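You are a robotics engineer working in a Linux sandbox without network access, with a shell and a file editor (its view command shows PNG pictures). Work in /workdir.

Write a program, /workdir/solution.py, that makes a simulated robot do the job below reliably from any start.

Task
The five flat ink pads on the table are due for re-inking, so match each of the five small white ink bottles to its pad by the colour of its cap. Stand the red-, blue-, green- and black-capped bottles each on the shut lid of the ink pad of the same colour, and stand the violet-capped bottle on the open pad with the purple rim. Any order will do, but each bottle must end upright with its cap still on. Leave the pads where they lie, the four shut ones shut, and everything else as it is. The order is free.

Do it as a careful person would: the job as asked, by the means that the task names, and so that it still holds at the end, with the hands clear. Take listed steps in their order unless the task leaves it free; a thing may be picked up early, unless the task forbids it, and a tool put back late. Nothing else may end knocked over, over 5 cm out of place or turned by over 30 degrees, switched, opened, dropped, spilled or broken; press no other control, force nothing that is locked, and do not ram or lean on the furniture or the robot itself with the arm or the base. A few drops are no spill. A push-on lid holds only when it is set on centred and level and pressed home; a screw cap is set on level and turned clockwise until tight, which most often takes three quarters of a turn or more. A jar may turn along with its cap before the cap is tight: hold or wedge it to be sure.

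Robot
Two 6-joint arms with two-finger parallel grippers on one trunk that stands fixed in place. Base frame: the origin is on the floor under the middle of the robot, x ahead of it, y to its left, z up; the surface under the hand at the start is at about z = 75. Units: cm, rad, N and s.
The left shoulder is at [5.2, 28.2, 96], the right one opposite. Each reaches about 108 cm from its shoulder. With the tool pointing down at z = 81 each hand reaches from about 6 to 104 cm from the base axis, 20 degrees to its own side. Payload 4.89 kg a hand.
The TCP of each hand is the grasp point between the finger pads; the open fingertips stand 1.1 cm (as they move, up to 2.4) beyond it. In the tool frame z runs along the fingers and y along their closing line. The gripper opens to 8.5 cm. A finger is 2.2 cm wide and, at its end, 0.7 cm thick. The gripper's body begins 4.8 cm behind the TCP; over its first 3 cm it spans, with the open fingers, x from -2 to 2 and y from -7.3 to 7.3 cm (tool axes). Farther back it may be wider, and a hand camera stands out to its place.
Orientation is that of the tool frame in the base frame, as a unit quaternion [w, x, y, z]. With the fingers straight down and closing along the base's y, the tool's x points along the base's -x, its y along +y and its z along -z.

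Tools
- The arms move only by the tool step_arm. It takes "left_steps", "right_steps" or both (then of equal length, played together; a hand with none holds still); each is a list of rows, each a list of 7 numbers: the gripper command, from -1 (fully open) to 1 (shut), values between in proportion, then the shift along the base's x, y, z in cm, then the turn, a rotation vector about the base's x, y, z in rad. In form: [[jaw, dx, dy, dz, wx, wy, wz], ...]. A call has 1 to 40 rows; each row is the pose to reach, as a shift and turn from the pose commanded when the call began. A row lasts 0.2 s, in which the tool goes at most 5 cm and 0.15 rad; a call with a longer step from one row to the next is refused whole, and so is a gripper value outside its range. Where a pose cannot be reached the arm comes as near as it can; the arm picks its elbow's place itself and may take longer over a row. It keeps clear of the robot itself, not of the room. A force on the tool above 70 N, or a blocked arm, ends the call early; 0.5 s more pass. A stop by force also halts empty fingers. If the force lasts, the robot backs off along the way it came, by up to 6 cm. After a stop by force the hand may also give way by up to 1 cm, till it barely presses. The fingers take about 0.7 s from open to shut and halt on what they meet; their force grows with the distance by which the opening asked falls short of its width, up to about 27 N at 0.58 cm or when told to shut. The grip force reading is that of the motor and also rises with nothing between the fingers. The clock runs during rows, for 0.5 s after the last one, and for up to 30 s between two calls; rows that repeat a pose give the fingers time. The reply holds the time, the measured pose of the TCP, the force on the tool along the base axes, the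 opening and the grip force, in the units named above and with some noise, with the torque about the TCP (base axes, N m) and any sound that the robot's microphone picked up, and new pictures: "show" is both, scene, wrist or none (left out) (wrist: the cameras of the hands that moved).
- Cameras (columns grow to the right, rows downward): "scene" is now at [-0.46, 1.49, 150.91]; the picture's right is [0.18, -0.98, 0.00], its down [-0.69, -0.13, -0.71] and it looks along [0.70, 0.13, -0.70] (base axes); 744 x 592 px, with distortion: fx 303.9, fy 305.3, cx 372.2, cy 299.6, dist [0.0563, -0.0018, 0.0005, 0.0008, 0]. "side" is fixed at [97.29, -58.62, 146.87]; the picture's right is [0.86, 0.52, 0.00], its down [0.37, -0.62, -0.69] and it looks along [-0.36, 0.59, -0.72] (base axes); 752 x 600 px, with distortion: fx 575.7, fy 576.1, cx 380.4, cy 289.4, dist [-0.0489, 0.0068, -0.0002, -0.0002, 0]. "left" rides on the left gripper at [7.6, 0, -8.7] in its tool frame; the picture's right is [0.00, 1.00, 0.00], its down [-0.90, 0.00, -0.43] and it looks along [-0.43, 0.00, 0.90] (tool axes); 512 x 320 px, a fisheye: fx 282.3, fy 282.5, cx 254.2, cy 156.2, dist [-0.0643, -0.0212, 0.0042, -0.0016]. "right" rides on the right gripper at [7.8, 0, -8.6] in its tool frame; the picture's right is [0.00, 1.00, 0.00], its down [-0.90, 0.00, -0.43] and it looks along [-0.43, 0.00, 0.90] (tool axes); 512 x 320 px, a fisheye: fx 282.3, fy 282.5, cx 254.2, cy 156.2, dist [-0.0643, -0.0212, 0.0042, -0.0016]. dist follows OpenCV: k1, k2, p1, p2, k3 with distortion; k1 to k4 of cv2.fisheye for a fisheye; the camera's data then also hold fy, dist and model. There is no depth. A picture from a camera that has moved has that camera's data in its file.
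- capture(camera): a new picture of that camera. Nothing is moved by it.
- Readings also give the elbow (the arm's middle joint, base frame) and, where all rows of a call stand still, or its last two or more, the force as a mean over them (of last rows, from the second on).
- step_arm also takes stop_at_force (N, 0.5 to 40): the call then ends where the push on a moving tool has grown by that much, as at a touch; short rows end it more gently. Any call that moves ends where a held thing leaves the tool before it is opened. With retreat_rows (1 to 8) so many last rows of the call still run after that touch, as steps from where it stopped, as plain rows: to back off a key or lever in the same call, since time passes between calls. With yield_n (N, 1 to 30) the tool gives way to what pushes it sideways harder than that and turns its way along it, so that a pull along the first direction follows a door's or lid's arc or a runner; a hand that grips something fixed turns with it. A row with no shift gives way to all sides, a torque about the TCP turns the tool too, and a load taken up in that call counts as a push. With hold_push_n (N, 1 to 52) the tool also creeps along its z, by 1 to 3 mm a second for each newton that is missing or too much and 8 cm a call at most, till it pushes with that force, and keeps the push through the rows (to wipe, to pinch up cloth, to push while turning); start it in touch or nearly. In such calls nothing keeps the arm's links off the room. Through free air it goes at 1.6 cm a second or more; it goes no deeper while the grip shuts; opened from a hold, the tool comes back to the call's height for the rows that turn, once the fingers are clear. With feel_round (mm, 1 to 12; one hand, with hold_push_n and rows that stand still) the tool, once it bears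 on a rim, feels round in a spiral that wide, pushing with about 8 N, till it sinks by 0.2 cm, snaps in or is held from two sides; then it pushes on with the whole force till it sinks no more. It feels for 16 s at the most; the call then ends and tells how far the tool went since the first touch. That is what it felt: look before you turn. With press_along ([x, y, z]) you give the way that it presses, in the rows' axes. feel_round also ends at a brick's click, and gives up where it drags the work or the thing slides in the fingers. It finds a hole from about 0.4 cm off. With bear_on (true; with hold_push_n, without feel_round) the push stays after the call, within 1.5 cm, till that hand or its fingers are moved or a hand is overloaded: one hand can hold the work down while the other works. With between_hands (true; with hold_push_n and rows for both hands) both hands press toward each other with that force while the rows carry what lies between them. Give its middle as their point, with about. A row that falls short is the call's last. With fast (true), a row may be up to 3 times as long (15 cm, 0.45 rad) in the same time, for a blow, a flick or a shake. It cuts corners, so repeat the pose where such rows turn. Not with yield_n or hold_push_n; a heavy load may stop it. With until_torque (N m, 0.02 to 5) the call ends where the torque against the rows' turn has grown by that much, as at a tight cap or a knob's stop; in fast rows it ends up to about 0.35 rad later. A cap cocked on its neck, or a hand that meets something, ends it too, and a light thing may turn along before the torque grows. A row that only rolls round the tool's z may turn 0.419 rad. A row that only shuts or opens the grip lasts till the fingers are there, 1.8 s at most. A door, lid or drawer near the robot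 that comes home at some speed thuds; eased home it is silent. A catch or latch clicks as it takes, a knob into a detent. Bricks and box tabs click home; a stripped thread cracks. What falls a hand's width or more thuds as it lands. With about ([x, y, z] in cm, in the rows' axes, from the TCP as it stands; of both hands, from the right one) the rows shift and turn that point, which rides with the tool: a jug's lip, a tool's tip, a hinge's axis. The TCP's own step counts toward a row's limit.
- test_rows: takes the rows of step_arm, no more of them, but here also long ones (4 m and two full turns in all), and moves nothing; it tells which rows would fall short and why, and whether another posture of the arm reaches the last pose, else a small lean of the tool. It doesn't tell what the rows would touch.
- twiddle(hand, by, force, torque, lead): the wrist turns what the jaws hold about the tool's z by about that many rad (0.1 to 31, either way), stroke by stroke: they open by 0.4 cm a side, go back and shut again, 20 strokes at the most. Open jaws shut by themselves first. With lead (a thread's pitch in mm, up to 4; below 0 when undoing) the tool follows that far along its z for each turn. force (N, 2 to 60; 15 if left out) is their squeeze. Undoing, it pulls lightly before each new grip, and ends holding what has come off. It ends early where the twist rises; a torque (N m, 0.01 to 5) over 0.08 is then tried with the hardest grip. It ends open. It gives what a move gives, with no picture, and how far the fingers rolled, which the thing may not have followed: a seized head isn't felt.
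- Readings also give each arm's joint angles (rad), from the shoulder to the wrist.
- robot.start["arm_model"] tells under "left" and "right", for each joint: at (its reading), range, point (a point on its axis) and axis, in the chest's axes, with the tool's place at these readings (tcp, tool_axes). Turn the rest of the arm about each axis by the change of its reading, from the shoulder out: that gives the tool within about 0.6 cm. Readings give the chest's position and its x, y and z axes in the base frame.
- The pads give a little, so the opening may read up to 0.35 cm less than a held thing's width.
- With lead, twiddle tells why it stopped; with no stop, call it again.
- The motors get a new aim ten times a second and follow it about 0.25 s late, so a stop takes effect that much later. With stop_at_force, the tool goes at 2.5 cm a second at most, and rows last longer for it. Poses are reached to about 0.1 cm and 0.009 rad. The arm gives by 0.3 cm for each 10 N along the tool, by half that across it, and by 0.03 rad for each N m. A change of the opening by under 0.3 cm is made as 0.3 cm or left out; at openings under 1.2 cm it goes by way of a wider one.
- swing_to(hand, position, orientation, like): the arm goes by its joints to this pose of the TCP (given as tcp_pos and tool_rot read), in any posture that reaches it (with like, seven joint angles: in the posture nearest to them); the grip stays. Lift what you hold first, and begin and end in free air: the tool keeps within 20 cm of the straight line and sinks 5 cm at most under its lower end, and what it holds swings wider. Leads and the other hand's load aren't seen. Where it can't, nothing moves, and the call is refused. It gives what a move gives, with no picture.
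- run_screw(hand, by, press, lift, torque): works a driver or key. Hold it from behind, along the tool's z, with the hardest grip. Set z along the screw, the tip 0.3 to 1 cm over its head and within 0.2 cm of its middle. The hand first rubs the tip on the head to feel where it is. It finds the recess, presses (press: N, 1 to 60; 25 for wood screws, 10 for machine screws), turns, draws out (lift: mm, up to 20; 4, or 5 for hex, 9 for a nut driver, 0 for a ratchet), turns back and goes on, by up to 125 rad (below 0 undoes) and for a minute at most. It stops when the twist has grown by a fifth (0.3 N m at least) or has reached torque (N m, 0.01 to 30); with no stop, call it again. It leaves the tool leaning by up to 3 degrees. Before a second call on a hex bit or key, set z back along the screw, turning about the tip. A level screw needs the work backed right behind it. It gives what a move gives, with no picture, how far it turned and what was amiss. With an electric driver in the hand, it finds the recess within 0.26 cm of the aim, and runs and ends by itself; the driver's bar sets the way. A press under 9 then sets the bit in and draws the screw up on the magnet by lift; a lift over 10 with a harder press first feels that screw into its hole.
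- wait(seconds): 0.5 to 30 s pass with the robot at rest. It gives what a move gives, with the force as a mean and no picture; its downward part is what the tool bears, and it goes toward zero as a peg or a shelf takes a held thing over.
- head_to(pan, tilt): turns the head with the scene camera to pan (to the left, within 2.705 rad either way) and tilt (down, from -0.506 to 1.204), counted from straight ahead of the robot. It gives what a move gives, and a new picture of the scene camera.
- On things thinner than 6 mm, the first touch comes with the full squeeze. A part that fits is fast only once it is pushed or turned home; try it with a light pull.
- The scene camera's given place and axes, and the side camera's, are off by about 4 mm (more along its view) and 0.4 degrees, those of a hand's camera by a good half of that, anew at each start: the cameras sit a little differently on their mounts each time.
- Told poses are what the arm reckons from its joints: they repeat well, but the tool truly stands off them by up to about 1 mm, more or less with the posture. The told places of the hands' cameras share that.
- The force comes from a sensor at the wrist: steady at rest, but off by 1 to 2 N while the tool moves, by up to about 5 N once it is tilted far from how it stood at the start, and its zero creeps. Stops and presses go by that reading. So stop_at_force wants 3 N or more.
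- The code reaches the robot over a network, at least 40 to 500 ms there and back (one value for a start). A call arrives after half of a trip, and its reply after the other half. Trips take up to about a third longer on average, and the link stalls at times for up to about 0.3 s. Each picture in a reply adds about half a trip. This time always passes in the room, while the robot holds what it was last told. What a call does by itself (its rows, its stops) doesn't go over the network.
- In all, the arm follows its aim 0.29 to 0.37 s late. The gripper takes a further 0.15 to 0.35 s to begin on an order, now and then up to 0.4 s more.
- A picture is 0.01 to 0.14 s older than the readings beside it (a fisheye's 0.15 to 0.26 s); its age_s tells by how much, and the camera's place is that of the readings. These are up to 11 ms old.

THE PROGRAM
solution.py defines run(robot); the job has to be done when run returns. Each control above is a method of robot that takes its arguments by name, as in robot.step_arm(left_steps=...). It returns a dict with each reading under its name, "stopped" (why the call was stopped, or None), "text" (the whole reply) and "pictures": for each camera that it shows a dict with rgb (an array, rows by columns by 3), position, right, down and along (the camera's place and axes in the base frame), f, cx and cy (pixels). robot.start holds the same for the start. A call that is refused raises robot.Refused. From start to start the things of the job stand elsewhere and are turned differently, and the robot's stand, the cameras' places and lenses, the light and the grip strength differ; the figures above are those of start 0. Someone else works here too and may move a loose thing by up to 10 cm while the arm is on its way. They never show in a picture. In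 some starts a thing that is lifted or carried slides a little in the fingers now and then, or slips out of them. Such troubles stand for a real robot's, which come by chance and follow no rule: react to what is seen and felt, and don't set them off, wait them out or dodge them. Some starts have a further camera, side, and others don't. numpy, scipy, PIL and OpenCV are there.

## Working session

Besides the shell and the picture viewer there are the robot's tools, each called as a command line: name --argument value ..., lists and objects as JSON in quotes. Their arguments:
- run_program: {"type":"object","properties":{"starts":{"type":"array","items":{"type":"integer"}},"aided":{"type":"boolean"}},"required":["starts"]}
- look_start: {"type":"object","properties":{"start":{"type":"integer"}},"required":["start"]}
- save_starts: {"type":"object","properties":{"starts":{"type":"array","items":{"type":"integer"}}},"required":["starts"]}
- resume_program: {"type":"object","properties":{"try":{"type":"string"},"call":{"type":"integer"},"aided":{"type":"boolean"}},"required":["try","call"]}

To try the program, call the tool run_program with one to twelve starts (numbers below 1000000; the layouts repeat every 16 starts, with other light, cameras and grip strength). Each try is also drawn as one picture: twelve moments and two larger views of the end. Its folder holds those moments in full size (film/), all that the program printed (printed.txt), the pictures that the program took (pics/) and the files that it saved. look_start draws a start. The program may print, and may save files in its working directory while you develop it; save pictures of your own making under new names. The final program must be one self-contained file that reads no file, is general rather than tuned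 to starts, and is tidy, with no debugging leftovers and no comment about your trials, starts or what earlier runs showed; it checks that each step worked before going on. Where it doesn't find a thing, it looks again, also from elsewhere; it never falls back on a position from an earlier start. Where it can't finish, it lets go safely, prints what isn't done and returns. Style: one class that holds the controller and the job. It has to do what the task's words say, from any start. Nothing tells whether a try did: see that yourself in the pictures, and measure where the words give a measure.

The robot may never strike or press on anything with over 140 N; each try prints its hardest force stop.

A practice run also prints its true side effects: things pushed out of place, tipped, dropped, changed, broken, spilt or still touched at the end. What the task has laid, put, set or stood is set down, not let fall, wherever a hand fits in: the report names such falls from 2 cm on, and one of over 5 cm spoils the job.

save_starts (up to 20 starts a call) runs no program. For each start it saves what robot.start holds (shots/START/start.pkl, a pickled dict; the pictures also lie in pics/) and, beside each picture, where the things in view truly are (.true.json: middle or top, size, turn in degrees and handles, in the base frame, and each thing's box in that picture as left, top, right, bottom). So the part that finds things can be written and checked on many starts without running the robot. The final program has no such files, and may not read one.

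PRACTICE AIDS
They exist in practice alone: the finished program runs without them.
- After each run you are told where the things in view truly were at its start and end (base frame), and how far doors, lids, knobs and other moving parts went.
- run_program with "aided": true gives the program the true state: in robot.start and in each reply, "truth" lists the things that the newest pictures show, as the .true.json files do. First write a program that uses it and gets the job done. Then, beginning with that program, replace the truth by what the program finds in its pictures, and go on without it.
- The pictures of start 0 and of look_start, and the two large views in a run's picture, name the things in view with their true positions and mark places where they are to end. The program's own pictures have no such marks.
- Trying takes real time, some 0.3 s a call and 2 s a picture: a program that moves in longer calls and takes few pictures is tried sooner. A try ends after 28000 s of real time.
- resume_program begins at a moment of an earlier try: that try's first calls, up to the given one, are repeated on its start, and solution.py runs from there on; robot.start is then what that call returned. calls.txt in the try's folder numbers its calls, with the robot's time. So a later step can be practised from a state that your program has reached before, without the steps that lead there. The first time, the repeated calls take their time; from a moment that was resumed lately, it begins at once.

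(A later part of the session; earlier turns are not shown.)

run_program --starts '[200009,211018,222027,233036,244045,255054,266063,277072,288081,299090,310099,321108]' --aided false

```text
start 200009: the program ran to its end; ended at 193 s after 70 calls; force stops 0; side effects: none; picture: runs/019_start200009/film.png
truly, at the start (base frame, cm): roll-on pad ink middle [60.0, -10.0, 79.2], turned -90.0 degrees; hinged ink pad middle [69.5, 24.4, 75.6], turned -28.0 degrees; roll-on pad ink middle [60.0, -22.0, 79.2], turned -90.0 degrees; hinged ink pad middle [74.7, 9.4, 75.6], turned 95.0 degrees; roll-on pad ink middle [60.0, 26.0, 79.2], turned -90.0 degrees; hinged ink pad middle [76.7, -8.9, 75.6], turned -29.0 degrees; roll-on pad ink middle [60.0, 14.0, 79.2], turned -90.0 degrees; hinged ink pad middle [62.2, -32.2, 75.6], turned 89.0 degrees; roll-on pad ink middle [60.0, 2.0, 79.2], turned -90.0 degrees; stamp pad middle [89.4, -20.4, 75.7], turned 93.0 degrees; ink bottle cap middle [60.0, 26.0, 82.5], turned -90.0 degrees; ink bottle cap middle [60.0, -22.0, 82.5], turned -90.0 degrees; ink bottle cap middle [60.0, 14.0, 82.5], turned -90.0 degrees; ink bottle cap middle [60.0, -10.0, 82.5], turned -90.0 degrees; red ink pad lid middle [69.5, 24.3, 76.4], turned to -0.0 degrees (shut 0.0, open 125.0); black ink pad lid middle [62.3, -32.2, 76.4], turned to -0.0 degrees (shut 0.0, open 125.0)
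truly, at the end (base frame, cm): roll-on pad ink middle [69.8, 24.5, 80.9], turned -61.0 degrees; hinged ink pad middle [69.5, 24.4, 75.6], turned -28.0 degrees; roll-on pad ink middle [74.8, 9.6, 80.9], turned -130.0 degrees; hinged ink pad middle [74.7, 9.4, 75.6], turned 95.0 degrees; roll-on pad ink middle [76.9, -9.3, 80.9], turned -109.0 degrees; hinged ink pad middle [76.7, -8.9, 75.6], turned -29.0 degrees; roll-on pad ink middle [61.9, -32.2, 80.9], turned -126.0 degrees; hinged ink pad middle [62.2, -32.2, 75.6], turned 89.0 degrees; roll-on pad ink middle [89.4, -20.1, 80.4], turned -143.0 degrees; stamp pad middle [89.4, -20.4, 75.7], turned 93.0 degrees; ink bottle cap middle [61.9, -32.2, 84.1], turned -126.0 degrees
truly, parts that move: red ink pad lid turns from 0 (shut) to 125 (open) degrees: -0 at the start, -0 to -0 on the way, -0 at the end; black ink pad lid turns from 0 (shut) to 125 (open) degrees: -0 at the start, -0 to -0 on the way, -0 at the end; blue ink pad lid turns from 0 (shut) to 125 (open) degrees: -0 at the start, -0 to -0 on the way, -0 at the end; green ink pad lid turns from 0 (shut) to 125 (open) degrees: -0 at the start, -0 to -0 on the way, -0 at the end
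All five bottles stand on their pads.

start 211018: the program ran to its end; ended at 289 s after 98 calls; force stops 0; side effects: none; picture: runs/019_start211018/film.png
truly, at the start (base frame, cm): roll-on pad ink middle [60.0, -10.0, 79.2], turned -90.0 degrees; hinged ink pad middle [69.9, 27.6, 75.6], turned -75.0 degrees; roll-on pad ink middle [60.0, -22.0, 79.2], turned -90.0 degrees; hinged ink pad middle [70.3, 3.9, 75.6], turned 53.0 degrees; roll-on pad ink middle [60.0, 26.0, 79.2], turned -90.0 degrees; hinged ink pad middle [69.2, -11.2, 75.6], turned 3.0 degrees; roll-on pad ink middle [60.0, 14.0, 79.2], turned -90.0 degrees; hinged ink pad middle [65.2, -32.8, 75.6], turned -53.0 degrees; roll-on pad ink middle [60.0, 2.0, 79.2], turned -90.0 degrees; stamp pad middle [91.1, -13.5, 75.7], turned 92.0 degrees; ink bottle cap middle [60.0, 14.0, 82.5], turned -90.0 degrees; ink bottle cap middle [60.0, 26.0, 82.5], turned -90.0 degrees; ink bottle cap middle [60.0, -22.0, 82.5], turned -90.0 degrees; ink bottle cap middle [60.0, 2.0, 82.5], turned -90.0 degrees; red ink pad lid middle [69.8, 27.6, 76.4], turned to -0.0 degrees (shut 0.0, open 125.0); ink bottle cap middle [60.0, -10.0, 82.5], turned -90.0 degrees
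truly, at the end (base frame, cm): roll-on pad ink middle [70.2, 27.5, 80.9], turned -56.0 degrees; hinged ink pad middle [69.9, 27.6, 75.6], turned -75.0 degrees; roll-on pad ink middle [70.5, 3.8, 80.9], turned -104.0 degrees; hinged ink pad middle [70.3, 3.9, 75.6], turned 53.0 degrees; roll-on pad ink middle [69.2, -10.9, 80.9], turned 2.0 degrees; hinged ink pad middle [69.2, -11.2, 75.6], turned 3.0 degrees; roll-on pad ink middle [65.4, -32.8, 80.9], turned -128.0 degrees; hinged ink pad middle [65.2, -32.8, 75.6], turned -53.0 degrees; roll-on pad ink middle [91.3, -13.3, 80.4], turned -139.0 degrees; stamp pad middle [91.1, -13.5, 75.7], turned 92.0 degrees; ink bottle cap middle [65.4, -32.8, 84.1], turned -128.0 degrees
truly, parts that move: red ink pad lid turns from 0 (shut) to 125 (open) degrees: -0 at the start, -0 to -0 on the way, -0 at the end; blue ink pad lid turns from 0 (shut) to 125 (open) degrees: -0 at the start, -0 to -0 on the way, -0 at the end; green ink pad lid turns from 0 (shut) to 125 (open) degrees: -0 at the start, -0 to -0 on the way, -0 at the end; black ink pad lid turns from 0 (shut) to 125 (open) degrees: -0 at the start, -0 to -0 on the way, -0 at the end
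Setback: the green bottle slipped from the fingers
Setback: the red bottle slipped from the fingers
All five bottles stand on their pads.

start 222027: the program ran to its end; ended at 194 s after 69 calls; force stops 0; side effects: none; picture: runs/019_start222027/film.png
truly, at the start (base frame, cm): roll-on pad ink middle [65.0, -10.0, 79.2], turned -90.0 degrees; hinged ink pad middle [76.0, 27.2, 75.6], turned 19.0 degrees; roll-on pad ink middle [65.0, -22.0, 79.2], turned -90.0 degrees; hinged ink pad middle [83.2, 5.2, 75.6], turned 84.0 degrees; roll-on pad ink middle [65.0, 26.0, 79.2], turned -90.0 degrees; hinged ink pad middle [77.4, -10.5, 75.6], turned 33.0 degrees; roll-on pad ink middle [65.0, 14.0, 79.2], turned -90.0 degrees; hinged ink pad middle [76.0, -34.8, 75.6], turned 142.0 degrees; roll-on pad ink middle [65.0, 2.0, 79.2], turned -90.0 degrees; stamp pad middle [89.6, -15.4, 75.7], turned -92.0 degrees; ink bottle cap middle [65.0, 26.0, 82.5], turned -90.0 degrees; ink bottle cap middle [65.0, 14.0, 82.5], turned -90.0 degrees; ink bottle cap middle [65.0, -22.0, 82.5], turned -90.0 degrees; black ink pad lid middle [76.0, -34.7, 76.4], turned to -0.0 degrees (shut 0.0, open 125.0); ink bottle cap middle [65.0, 2.0, 82.5], turned -90.0 degrees; red ink pad lid middle [76.0, 27.1, 76.4], turned to -0.0 degrees (shut 0.0, open 125.0)
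truly, at the end (base frame, cm): roll-on pad ink middle [76.5, 27.2, 80.9], turned -61.0 degrees; hinged ink pad middle [76.0, 27.2, 75.6], turned 19.0 degrees; roll-on pad ink middle [83.5, 5.1, 80.9], turned -84.0 degrees; hinged ink pad middle [83.2, 5.2, 75.6], turned 84.0 degrees; roll-on pad ink middle [77.7, -10.5, 80.9], turned -88.0 degrees; hinged ink pad middle [77.4, -10.5, 75.6], turned 33.0 degrees; roll-on pad ink middle [76.1, -35.4, 80.9], turned -135.0 degrees; hinged ink pad middle [76.0, -34.8, 75.6], turned 142.0 degrees; roll-on pad ink middle [90.1, -15.4, 80.4], turned -130.0 degrees; stamp pad middle [89.6, -15.4, 75.7], turned -92.0 degrees
truly, parts that move: black ink pad lid turns from 0 (shut) to 125 (open) degrees: -0 at the start, -0 to -0 on the way, -0 at the end; red ink pad lid turns from 0 (shut) to 125 (open) degrees: -0 at the start, -0 to -0 on the way, -0 at the end; blue ink pad lid turns from 0 (shut) to 125 (open) degrees: -0 at the start, -0 to -0 on the way, -0 at the end; green ink pad lid turns from 0 (shut) to 125 (open) degrees: -0 at the start, -0 to -0 on the way, -0 at the end
All five bottles stand on their pads.

start 233036: the program ran to its end; ended at 197 s after 69 calls; force stops 0; side effects: none; picture: runs/019_start233036/film.png
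truly, at the start (base frame, cm): roll-on pad ink middle [65.0, -10.0, 79.2], turned -90.0 degrees; hinged ink pad middle [75.9, 33.2, 75.6], turned -61.0 degrees; roll-on pad ink middle [65.0, -22.0, 79.2], turned -90.0 degrees; hinged ink pad middle [82.2, 7.6, 75.6], turned -79.0 degrees; roll-on pad ink middle [65.0, 26.0, 79.2], turned -90.0 degrees; hinged ink pad middle [81.0, -6.6, 75.6], turned 88.0 degrees; roll-on pad ink middle [65.0, 14.0, 79.2], turned -90.0 degrees; hinged ink pad middle [76.4, -24.6, 75.6], turned 27.0 degrees; roll-on pad ink middle [65.0, 2.0, 79.2], turned -90.0 degrees; stamp pad middle [99.9, -10.0, 75.7], turned -45.0 degrees; ink bottle cap middle [65.0, 26.0, 82.5], turned -90.0 degrees; ink bottle cap middle [65.0, 14.0, 82.5], turned -90.0 degrees; ink bottle cap middle [65.0, -22.0, 82.5], turned -90.0 degrees; ink bottle cap middle [65.0, 2.0, 82.5], turned -90.0 degrees; red ink pad lid middle [75.8, 33.1, 76.4], turned to -0.0 degrees (shut 0.0, open 125.0); black ink pad lid middle [76.4, -24.7, 76.4], turned to -0.0 degrees (shut 0.0, open 125.0)
truly, at the end (base frame, cm): roll-on pad ink middle [76.1, 32.9, 80.9], turned -56.0 degrees; hinged ink pad middle [75.9, 33.2, 75.6], turned -61.0 degrees; roll-on pad ink middle [82.4, 7.3, 80.9], turned -76.0 degrees; hinged ink pad middle [82.2, 7.6, 75.6], turned -79.0 degrees; roll-on pad ink middle [80.9, -6.8, 80.9], turned -116.0 degrees; hinged ink pad middle [81.0, -6.6, 75.6], turned 88.0 degrees; roll-on pad ink middle [75.8, -24.7, 80.9], turned -126.0 degrees; hinged ink pad middle [76.4, -24.6, 75.6], turned 27.0 degrees; roll-on pad ink middle [100.0, -9.7, 80.4], turned -136.0 degrees; stamp pad middle [99.9, -10.0, 75.7], turned -45.0 degrees
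truly, parts that move: red ink pad lid turns from 0 (shut) to 125 (open) degrees: -0 at the start, -0 to -0 on the way, -0 at the end; black ink pad lid turns from 0 (shut) to 125 (open) degrees: -0 at the start, -0 to -0 on the way, -0 at the end; blue ink pad lid turns from 0 (shut) to 125 (open) degrees: -0 at the start, -0 to -0 on the way, -0 at the end; green ink pad lid turns from 0 (shut) to 125 (open) degrees: -0 at the start, -0 to -0 on the way, -0 at the end
All five bottles stand on their pads.

start 244045: the program ran to its end; ended at 199 s after 70 calls; force stops 0; side effects: none; picture: runs/019_start244045/film.png
truly, at the start (base frame, cm): roll-on pad ink middle [55.0, -10.0, 79.2], turned -90.0 degrees; hinged ink pad middle [66.3, 31.5, 75.6], turned 71.0 degrees; roll-on pad ink middle [55.0, -22.0, 79.2], turned -90.0 degrees; hinged ink pad middle [65.3, 9.8, 75.6], turned -3.0 degrees; roll-on pad ink middle [55.0, 26.0, 79.2], turned -90.0 degrees; hinged ink pad middle [66.9, -10.7, 75.6], turned -139.0 degrees; roll-on pad ink middle [55.0, 14.0, 79.2], turned -90.0 degrees; hinged ink pad middle [63.5, -27.7, 75.6], turned 71.0 degrees; roll-on pad ink middle [55.0, 2.0, 79.2], turned -90.0 degrees; stamp pad middle [86.4, -13.2, 75.7], turned 111.0 degrees; ink bottle cap middle [55.0, 26.0, 82.5], turned -90.0 degrees; ink bottle cap middle [55.0, 14.0, 82.5], turned -90.0 degrees; black ink pad lid middle [63.6, -27.7, 76.4], turned to -0.0 degrees (shut 0.0, open 125.0); red ink pad lid middle [66.4, 31.5, 76.4], turned to -0.0 degrees (shut 0.0, open 125.0); ink bottle cap middle [55.0, -22.0, 82.5], turned -90.0 degrees; invoice middle [85.5, -37.5, 75.0], its own corners [[74.6, -30.7, 75.0], [75.4, -45.4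, 75.0], [96.4, -44.3, 75.0], [95.6, -29.6, 75.0]], 100% lying open
truly, at the end (base frame, cm): roll-on pad ink middle [66.3, 31.2, 80.9], turned -53.0 degrees; hinged ink pad middle [66.3, 31.5, 75.6], turned 71.0 degrees; roll-on pad ink middle [65.4, 9.7, 80.9], turned -72.0 degrees; hinged ink pad middle [65.3, 9.8, 75.6], turned -3.0 degrees; roll-on pad ink middle [66.7, -10.4, 80.9], turned -59.0 degrees; hinged ink pad middle [66.9, -10.7, 75.6], turned -139.0 degrees; roll-on pad ink middle [63.9, -27.9, 80.9], turned -125.0 degrees; hinged ink pad middle [63.5, -27.7, 75.6], turned 71.0 degrees; roll-on pad ink middle [86.6, -13.0, 80.4], turned -140.0 degrees; stamp pad middle [86.4, -13.2, 75.7], turned 111.0 degrees; ink bottle cap middle [66.3, 31.2, 84.1], turned -53.0 degrees; ink bottle cap middle [63.9, -27.9, 84.1], turned -125.0 degrees
truly, parts that move: black ink pad lid turns from 0 (shut) to 125 (open) degrees: -0 at the start, -0 to -0 on the way, -0 at the end; red ink pad lid turns from 0 (shut) to 125 (open) degrees: -0 at the start, -0 to -0 on the way, -0 at the end; blue ink pad lid turns from 0 (shut) to 125 (open) degrees: -0 at the start, -0 to -0 on the way, -0 at the end; green ink pad lid turns from 0 (shut) to 125 (open) degrees: -0 at the start, -0 to -0 on the way, -0 at the end
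All five bottles stand on their pads.

start 255054: the program ran to its end; ended at 217 s after 70 calls; force stops 0; side effects: none; picture: runs/019_start255054/film.png
truly, at the start (base frame, cm): roll-on pad ink middle [65.0, -10.0, 79.2], turned -90.0 degrees; hinged ink pad middle [72.2, 23.7, 75.6], turned -89.0 degrees; roll-on pad ink middle [65.0, -22.0, 79.2], turned -90.0 degrees; hinged ink pad middle [75.6, 8.0, 75.6], turned 125.0 degrees; roll-on pad ink middle [65.0, 26.0, 79.2], turned -90.0 degrees; hinged ink pad middle [81.7, -9.8, 75.6], turned 153.0 degrees; roll-on pad ink middle [65.0, 14.0, 79.2], turned -90.0 degrees; hinged ink pad middle [76.7, -35.7, 75.6], turned 45.0 degrees; roll-on pad ink middle [65.0, 2.0, 79.2], turned -90.0 degrees; stamp pad middle [99.6, -19.6, 75.7], turned -78.0 degrees; ink bottle cap middle [65.0, -22.0, 82.5], turned -90.0 degrees; ink bottle cap middle [65.0, 26.0, 82.5], turned -90.0 degrees; ink bottle cap middle [65.0, -10.0, 82.5], turned -90.0 degrees; ink bottle cap middle [65.0, 14.0, 82.5], turned -90.0 degrees; red ink pad lid middle [72.1, 23.7, 76.4], turned to -0.0 degrees (shut 0.0, open 125.0); black ink pad lid middle [76.7, -35.8, 76.4], turned to -0.0 degrees (shut 0.0, open 125.0)
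truly, at the end (base frame, cm): roll-on pad ink middle [72.4, 23.8, 80.9], turned -65.0 degrees; hinged ink pad middle [72.2, 23.7, 75.6], turned -89.0 degrees; roll-on pad ink middle [75.5, 7.7, 80.9], turned -73.0 degrees; hinged ink pad middle [75.6, 8.0, 75.6], turned 125.0 degrees; roll-on pad ink middle [82.0, -10.0, 80.9], turned -117.0 degrees; hinged ink pad middle [81.7, -9.8, 75.6], turned 153.0 degrees; roll-on pad ink middle [76.8, -35.6, 80.9], turned -129.0 degrees; hinged ink pad middle [76.7, -35.7, 75.6], turned 45.0 degrees; roll-on pad ink middle [99.8, -19.6, 80.4], turned -142.0 degrees; stamp pad middle [99.6, -19.6, 75.7], turned -78.0 degrees
truly, parts that move: red ink pad lid turns from 0 (shut) to 125 (open) degrees: -0 at the start, -0 to -0 on the way, -0 at the end; black ink pad lid turns from 0 (shut) to 125 (open) degrees: -0 at the start, -0 to -0 on the way, -0 at the end; blue ink pad lid turns from 0 (shut) to 125 (open) degrees: -0 at the start, -0 to -0 on the way, -0 at the end; green ink pad lid turns from 0 (shut) to 125 (open) degrees: -0 at the start, -0 to -0 on the way, -0 at the end
All five bottles stand on their pads.

start 266063: the program ran to its end; ended at 241 s after 89 calls; force stops 0; side effects: none; picture: runs/019_start266063/film.png
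truly, at the start (base frame, cm): roll-on pad ink middle [65.0, -10.0, 79.2], turned -90.0 degrees; hinged ink pad middle [80.7, 34.9, 75.6], turned 153.0 degrees; roll-on pad ink middle [65.0, -22.0, 79.2], turned -90.0 degrees; hinged ink pad middle [80.1, 10.9, 75.6], turned 55.0 degrees; roll-on pad ink middle [65.0, 26.0, 79.2], turned -90.0 degrees; hinged ink pad middle [74.0, -9.4, 75.6], turned 154.0 degrees; roll-on pad ink middle [65.0, 14.0, 79.2], turned -90.0 degrees; hinged ink pad middle [80.6, -23.7, 75.6], turned -34.0 degrees; roll-on pad ink middle [65.0, 2.0, 79.2], turned -90.0 degrees; stamp pad middle [98.2, -13.1, 75.7], turned 16.0 degrees; ink bottle cap middle [65.0, -22.0, 82.5], turned -90.0 degrees; ink bottle cap middle [65.0, -10.0, 82.5], turned -90.0 degrees; ink bottle cap middle [65.0, 26.0, 82.5], turned -90.0 degrees; black ink pad lid middle [80.6, -23.8, 76.4], turned to -0.0 degrees (shut 0.0, open 125.0); green ink pad lid middle [74.0, -9.3, 76.4], turned to -0.0 degrees (shut 0.0, open 125.0); ink bottle cap middle [65.0, 2.0, 82.5], turned -90.0 degrees
truly, at the end (base frame, cm): roll-on pad ink middle [80.7, 35.0, 80.9], turned -105.0 degrees; hinged ink pad middle [80.7, 34.9, 75.6], turned 153.0 degrees; roll-on pad ink middle [80.1, 10.8, 80.9], turned -73.0 degrees; hinged ink pad middle [80.1, 10.9, 75.6], turned 55.0 degrees; roll-on pad ink middle [74.2, -9.4, 80.9], turned -169.0 degrees; hinged ink pad middle [74.0, -9.4, 75.6], turned 154.0 degrees; roll-on pad ink middle [80.5, -23.6, 80.9], turned -122.0 degrees; hinged ink pad middle [80.6, -23.7, 75.6], turned -34.0 degrees; roll-on pad ink middle [98.5, -13.0, 80.4], turned -138.0 degrees; stamp pad middle [98.2, -13.1, 75.7], turned 16.0 degrees
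truly, parts that move: black ink pad lid turns from 0 (shut) to 125 (open) degrees: -0 at the start, -0 to -0 on the way, -0 at the end; green ink pad lid turns from 0 (shut) to 125 (open) degrees: -0 at the start, -0 to -0 on the way, -0 at the end; red ink pad lid turns from 0 (shut) to 125 (open) degrees: -0 at the start, -0 to -0 on the way, -0 at the end; blue ink pad lid turns from 0 (shut) to 125 (open) degrees: -0 at the start, -0 to -0 on the way, -0 at the end
Setback: the red bottle slipped from the fingers
All five bottles stand on their pads.

start 277072: the program ran to its end; ended at 188 s after 65 calls; force stops 0; side effects: none; picture: runs/019_start277072/film.png
truly, at the start (base frame, cm): roll-on pad ink middle [65.0, -10.0, 79.2], turned -90.0 degrees; hinged ink pad middle [83.7, 31.6, 75.6], turned 63.0 degrees; roll-on pad ink middle [65.0, -22.0, 79.2], turned -90.0 degrees; hinged ink pad middle [75.1, 7.6, 75.6], turned 27.0 degrees; roll-on pad ink middle [65.0, 26.0, 79.2], turned -90.0 degrees; hinged ink pad middle [79.9, -7.0, 75.6], turned 128.0 degrees; roll-on pad ink middle [65.0, 14.0, 79.2], turned -90.0 degrees; hinged ink pad middle [74.8, -29.9, 75.6], turned 108.0 degrees; roll-on pad ink middle [65.0, 2.0, 79.2], turned -90.0 degrees; stamp pad middle [90.6, -20.2, 75.7], turned -86.0 degrees; ink bottle cap middle [65.0, 26.0, 82.5], turned -90.0 degrees; ink bottle cap middle [65.0, 14.0, 82.5], turned -90.0 degrees; ink bottle cap middle [65.0, 2.0, 82.5], turned -90.0 degrees; ink bottle cap middle [65.0, -22.0, 82.5], turned -90.0 degrees; ink bottle cap middle [65.0, -10.0, 82.5], turned -90.0 degrees; blue ink pad lid middle [75.1, 7.5, 76.4], turned to -0.0 degrees (shut 0.0, open 125.0)
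truly, at the end (base frame, cm): roll-on pad ink middle [83.9, 31.6, 80.9], turned -56.0 degrees; hinged ink pad middle [83.7, 31.6, 75.6], turned 63.0 degrees; roll-on pad ink middle [75.1, 7.6, 80.9], turned -73.0 degrees; hinged ink pad middle [75.1, 7.6, 75.6], turned 27.0 degrees; roll-on pad ink middle [79.9, -6.8, 80.9], turned -114.0 degrees; hinged ink pad middle [79.9, -7.0, 75.6], turned 128.0 degrees; roll-on pad ink middle [74.6, -29.7, 80.9], turned -123.0 degrees; hinged ink pad middle [74.8, -29.9, 75.6], turned 108.0 degrees; roll-on pad ink middle [90.8, -20.1, 80.4], turned -140.0 degrees; stamp pad middle [90.6, -20.2, 75.7], turned -86.0 degrees
truly, parts that move: blue ink pad lid turns from 0 (shut) to 125 (open) degrees: -0 at the start, -0 to -0 on the way, -0 at the end; red ink pad lid turns from 0 (shut) to 125 (open) degrees: -0 at the start, -0 to -0 on the way, -0 at the end; black ink pad lid turns from 0 (shut) to 125 (open) degrees: -0 at the start, -0 to -0 on the way, -0 at the end; green ink pad lid turns from 0 (shut) to 125 (open) degrees: -0 at the start, -0 to -0 on the way, -0 at the end
All five bottles stand on their pads.

start 288081: the program ran to its end; ended at 210 s after 75 calls; force stops 0; side effects: none; picture: runs/019_start288081/film.png
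truly, at the start (base frame, cm): roll-on pad ink middle [65.0, -15.0, 79.2], turned -90.0 degrees; hinged ink pad middle [78.2, 23.0, 75.6], turned -66.0 degrees; roll-on pad ink middle [65.0, -27.0, 79.2], turned -90.0 degrees; hinged ink pad middle [80.4, 4.2, 75.6], turned 159.0 degrees; roll-on pad ink middle [65.0, 21.0, 79.2], turned -90.0 degrees; hinged ink pad middle [74.6, -16.5, 75.6], turned -15.0 degrees; roll-on pad ink middle [65.0, 9.0, 79.2], turned -90.0 degrees; hinged ink pad middle [67.5, -37.4, 75.6], turned -62.0 degrees; roll-on pad ink middle [65.0, -3.0, 79.2], turned -90.0 degrees; stamp pad middle [92.3, -21.6, 75.7], turned -66.0 degrees; ink bottle cap middle [65.0, 21.0, 82.5], turned -90.0 degrees; ink bottle cap middle [65.0, 9.0, 82.5], turned -90.0 degrees; ink bottle cap middle [65.0, -27.0, 82.5], turned -90.0 degrees; ink bottle cap middle [65.0, -15.0, 82.5], turned -90.0 degrees; ink bottle cap middle [65.0, -3.0, 82.5], turned -90.0 degrees; red ink pad lid middle [78.1, 23.0, 76.4], turned to -0.0 degrees (shut 0.0, open 125.0)
truly, at the end (base frame, cm): roll-on pad ink middle [78.2, 23.1, 80.9], turned -55.0 degrees; hinged ink pad middle [78.2, 23.0, 75.6], turned -66.0 degrees; roll-on pad ink middle [80.3, 4.4, 80.9], turned -130.0 degrees; hinged ink pad middle [80.4, 4.2, 75.6], turned 159.0 degrees; roll-on pad ink middle [74.8, -16.5, 80.9], turned -60.0 degrees; hinged ink pad middle [74.6, -16.5, 75.6], turned -15.0 degrees; roll-on pad ink middle [67.1, -37.2, 80.9], turned -133.0 degrees; hinged ink pad middle [67.5, -37.4, 75.6], turned -62.0 degrees; roll-on pad ink middle [92.2, -21.7, 80.4], turned -133.0 degrees; stamp pad middle [92.3, -21.6, 75.7], turned -66.0 degrees; ink bottle cap middle [67.1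, -37.2, 84.1], turned -133.0 degrees
truly, parts that move: red ink pad lid turns from 0 (shut) to 125 (open) degrees: -0 at the start, -0 to -0 on the way, -0 at the end; black ink pad lid turns from 0 (shut) to 125 (open) degrees: -0 at the start, -0 to -0 on the way, -0 at the end; blue ink pad lid turns from 0 (shut) to 125 (open) degrees: -0 at the start, -0 to -0 on the way, -0 at the end; green ink pad lid turns from 0 (shut) to 125 (open) degrees: -0 at the start, -0 to -0 on the way, -0 at the end
All five bottles stand on their pads.

start 299090: the program ran to its end; ended at 181 s after 69 calls; force stops 0; side effects: none; picture: runs/019_start299090/film.png
truly, at the start (base frame, cm): roll-on pad ink middle [60.0, -10.0, 79.2], turned -90.0 degrees; hinged ink pad middle [76.9, 22.8, 75.6], turned -114.0 degrees; roll-on pad ink middle [60.0, -22.0, 79.2], turned -90.0 degrees; hinged ink pad middle [74.7, 11.4, 75.6], turned -2.0 degrees; roll-on pad ink middle [60.0, 26.0, 79.2], turned -90.0 degrees; hinged ink pad middle [72.1, -8.4, 75.6], turned 74.0 degrees; roll-on pad ink middle [60.0, 14.0, 79.2], turned -90.0 degrees; hinged ink pad middle [70.0, -30.7, 75.6], turned 71.0 degrees; roll-on pad ink middle [60.0, 2.0, 79.2], turned -90.0 degrees; stamp pad middle [84.3, -13.9, 75.7], turned -157.0 degrees; ink bottle cap middle [60.0, 26.0, 82.5], turned -90.0 degrees; ink bottle cap middle [60.0, -22.0, 82.5], turned -90.0 degrees; ink bottle cap middle [60.0, 14.0, 82.5], turned -90.0 degrees; ink bottle cap middle [60.0, -10.0, 82.5], turned -90.0 degrees; red ink pad lid middle [76.8, 22.8, 76.4], turned to -0.0 degrees (shut 0.0, open 125.0); blue ink pad lid middle [74.7, 11.3, 76.4], turned to -0.0 degrees (shut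 0.0, open 125.0)
truly, at the end (base frame, cm): roll-on pad ink middle [77.0, 22.8, 80.9], turned -61.0 degrees; hinged ink pad middle [76.9, 22.8, 75.6], turned -114.0 degrees; roll-on pad ink middle [74.7, 11.3, 80.9], turned -73.0 degrees; hinged ink pad middle [74.7, 11.4, 75.6], turned -2.0 degrees; roll-on pad ink middle [72.0, -8.5, 80.9], turned -58.0 degrees; hinged ink pad middle [72.1, -8.4, 75.6], turned 74.0 degrees; roll-on pad ink middle [69.5, -30.4, 80.9], turned -133.0 degrees; hinged ink pad middle [70.0, -30.7, 75.6], turned 71.0 degrees; roll-on pad ink middle [84.5, -13.7, 80.4], turned -138.0 degrees; stamp pad middle [84.3, -13.9, 75.7], turned -157.0 degrees
truly, parts that move: red ink pad lid turns from 0 (shut) to 125 (open) degrees: -0 at the start, -0 to -0 on the way, -0 at the end; blue ink pad lid turns from 0 (shut) to 125 (open) degrees: -0 at the start, -0 to -0 on the way, -0 at the end; green ink pad lid turns from 0 (shut) to 125 (open) degrees: -0 at the start, -0 to -0 on the way, -0 at the end; black ink pad lid turns from 0 (shut) to 125 (open) degrees: -0 at the start, -0 to -0 on the way, -0 at the end
All five bottles stand on their pads.

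start 310099: the program ran to its end; ended at 199 s after 75 calls; force stops 0; side effects: none; picture: runs/019_start310099/film.png
truly, at the start (base frame, cm): roll-on pad ink middle [60.0, -5.0, 79.2], turned -90.0 degrees; hinged ink pad middle [74.6, 41.8, 75.6], turned 148.0 degrees; roll-on pad ink middle [60.0, -17.0, 79.2], turned -90.0 degrees; hinged ink pad middle [69.7, 13.5, 75.6], turned -147.0 degrees; roll-on pad ink middle [60.0, 31.0, 79.2], turned -90.0 degrees; hinged ink pad middle [70.6, 0.4, 75.6], turned 28.0 degrees; roll-on pad ink middle [60.0, 19.0, 79.2], turned -90.0 degrees; hinged ink pad middle [69.5, -19.0, 75.6], turned -1.0 degrees; roll-on pad ink middle [60.0, 7.0, 79.2], turned -90.0 degrees; stamp pad middle [90.6, -2.5, 75.7], turned -96.0 degrees; ink bottle cap middle [60.0, -17.0, 82.5], turned -90.0 degrees; ink bottle cap middle [60.0, -5.0, 82.5], turned -90.0 degrees; ink bottle cap middle [60.0, 31.0, 82.5], turned -90.0 degrees; black ink pad lid middle [69.5, -19.1, 76.4], turned to -0.0 degrees (shut 0.0, open 125.0); ink bottle cap middle [60.0, 19.0, 82.5], turned -90.0 degrees; ink bottle cap middle [60.0, 7.0, 82.5], turned -90.0 degrees
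truly, at the end (base frame, cm): roll-on pad ink middle [75.0, 41.6, 80.9], turned -50.0 degrees; hinged ink pad middle [74.6, 41.8, 75.6], turned 148.0 degrees; roll-on pad ink middle [69.7, 13.7, 80.9], turned -74.0 degrees; hinged ink pad middle [69.7, 13.5, 75.6], turned -147.0 degrees; roll-on pad ink middle [70.7, 0.3, 80.9], turned -112.0 degrees; hinged ink pad middle [70.6, 0.4, 75.6], turned 28.0 degrees; roll-on pad ink middle [69.5, -18.8, 80.9], turned -119.0 degrees; hinged ink pad middle [69.5, -19.0, 75.6], turned -1.0 degrees; roll-on pad ink middle [90.8, -2.5, 80.4], turned -57.0 degrees; stamp pad middle [90.6, -2.5, 75.7], turned -96.0 degrees
truly, parts that move: black ink pad lid turns from 0 (shut) to 125 (open) degrees: -0 at the start, -0 to -0 on the way, -0 at the end; red ink pad lid turns from 0 (shut) to 125 (open) degrees: -0 at the start, -0 to -0 on the way, -0 at the end; blue ink pad lid turns from 0 (shut) to 125 (open) degrees: -0 at the start, -0 to -0 on the way, -0 at the end; green ink pad lid turns from 0 (shut) to 125 (open) degrees: -0 at the start, -0 to -0 on the way, -0 at the end
All five bottles stand on their pads.

start 321108: the program ran to its end; ended at 180 s after 65 calls; force stops 0; side effects: none; picture: runs/019_start321108/film.png
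truly, at the start (base frame, cm): roll-on pad ink middle [60.0, -5.0, 79.2], turned -90.0 degrees; hinged ink pad middle [75.8, 31.2, 75.6], turned -118.0 degrees; roll-on pad ink middle [60.0, -17.0, 79.2], turned -90.0 degrees; hinged ink pad middle [73.3, 10.1, 75.6], turned -120.0 degrees; roll-on pad ink middle [60.0, 31.0, 79.2], turned -90.0 degrees; hinged ink pad middle [78.9, -7.0, 75.6], turned -99.0 degrees; roll-on pad ink middle [60.0, 19.0, 79.2], turned -90.0 degrees; hinged ink pad middle [72.1, -31.0, 75.6], turned 141.0 degrees; roll-on pad ink middle [60.0, 7.0, 79.2], turned -90.0 degrees; stamp pad middle [92.4, -15.4, 75.7], turned 26.0 degrees; ink bottle cap middle [60.0, 31.0, 82.5], turned -90.0 degrees; ink bottle cap middle [60.0, 19.0, 82.5], turned -90.0 degrees; ink bottle cap middle [60.0, -17.0, 82.5], turned -90.0 degrees; red ink pad lid middle [75.7, 31.2, 76.4], turned to -0.0 degrees (shut 0.0, open 125.0); ink bottle cap middle [60.0, -5.0, 82.5], turned -90.0 degrees; ink bottle cap middle [60.0, 7.0, 82.5], turned -90.0 degrees
truly, at the end (base frame, cm): roll-on pad ink middle [75.9, 31.2, 80.9], turned -58.0 degrees; hinged ink pad middle [75.8, 31.2, 75.6], turned -118.0 degrees; roll-on pad ink middle [73.2, 9.8, 80.9], turned -78.0 degrees; hinged ink pad middle [73.3, 10.1, 75.6], turned -120.0 degrees; roll-on pad ink middle [78.9, -6.7, 80.9], turned -118.0 degrees; hinged ink pad middle [78.9, -7.0, 75.6], turned -99.0 degrees; roll-on pad ink middle [72.0, -30.4, 80.9], turned -129.0 degrees; hinged ink pad middle [72.1, -31.0, 75.6], turned 141.0 degrees; roll-on pad ink middle [92.9, -15.1, 80.4], turned -144.0 degrees; stamp pad middle [92.4, -15.4, 75.7], turned 26.0 degrees
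truly, parts that move: red ink pad lid turns from 0 (shut) to 125 (open) degrees: -0 at the start, -0 to -0 on the way, -0 at the end; blue ink pad lid turns from 0 (shut) to 125 (open) degrees: -0 at the start, -0 to -0 on the way, -0 at the end; black ink pad lid turns from 0 (shut) to 125 (open) degrees: -0 at the start, -0 to -0 on the way, -0 at the end; green ink pad lid turns from 0 (shut) to 125 (open) degrees: -0 at the start, -0 to -0 on the way, -0 at the end
All five bottles stand on their pads.
```

```bash
cd /workdir && md5sum solution.py runs/019_start321108/solution.py && grep -nE "truth|pickle|open\(|Scenario|harness" solution.py; tail -5 solution.py
```

```text
99e8d051c6a095c8008e6c574a5f94ac  solution.py
99e8d051c6a095c8008e6c574a5f94ac  runs/019_start321108/solution.py
        return thing in self.sure


def run(robot):
    Job(robot).run()
```

View /workdir/runs/019_start211018/film.png

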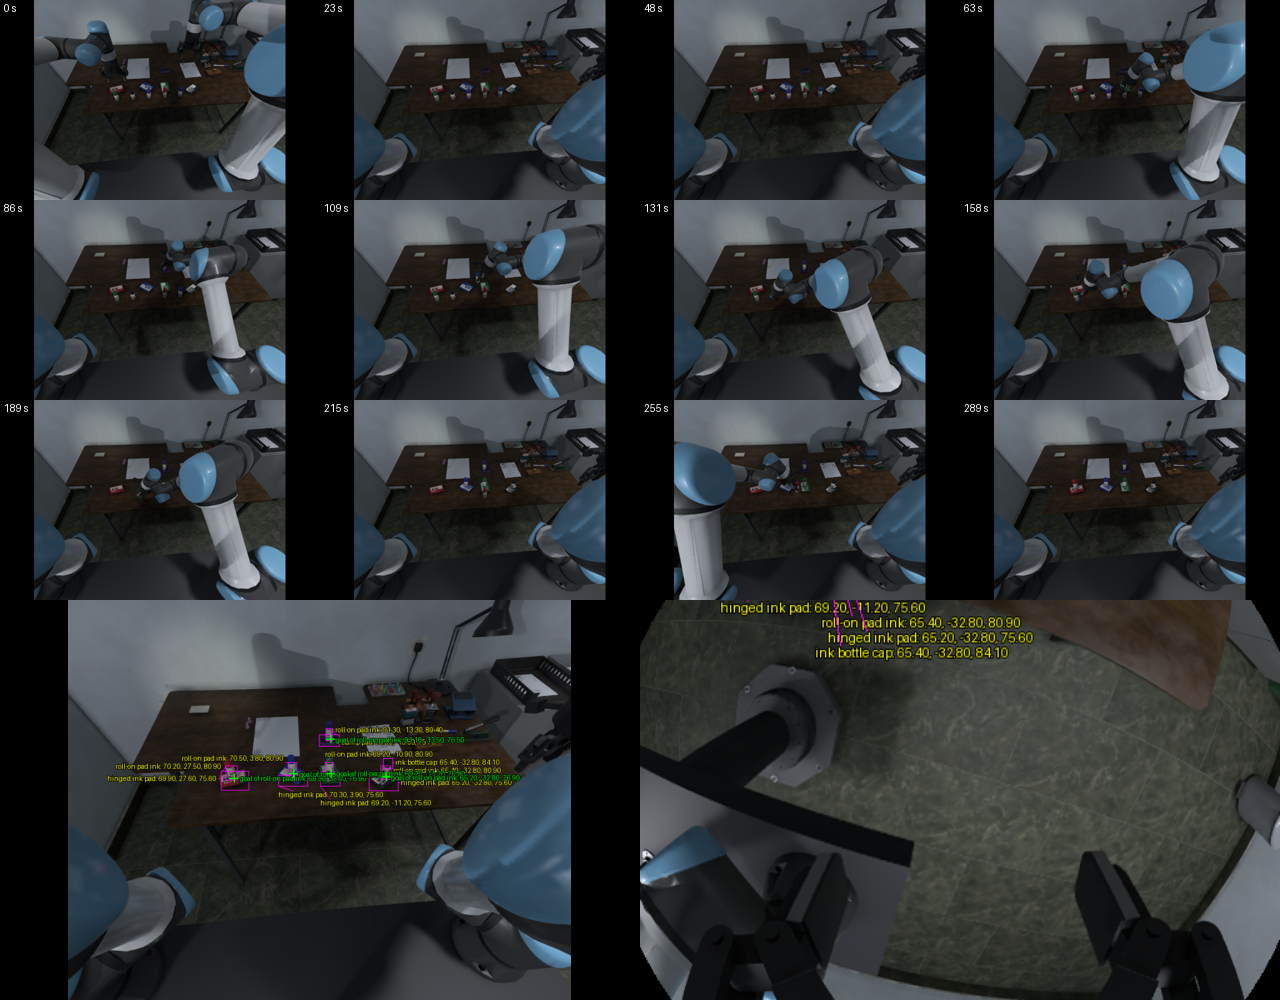

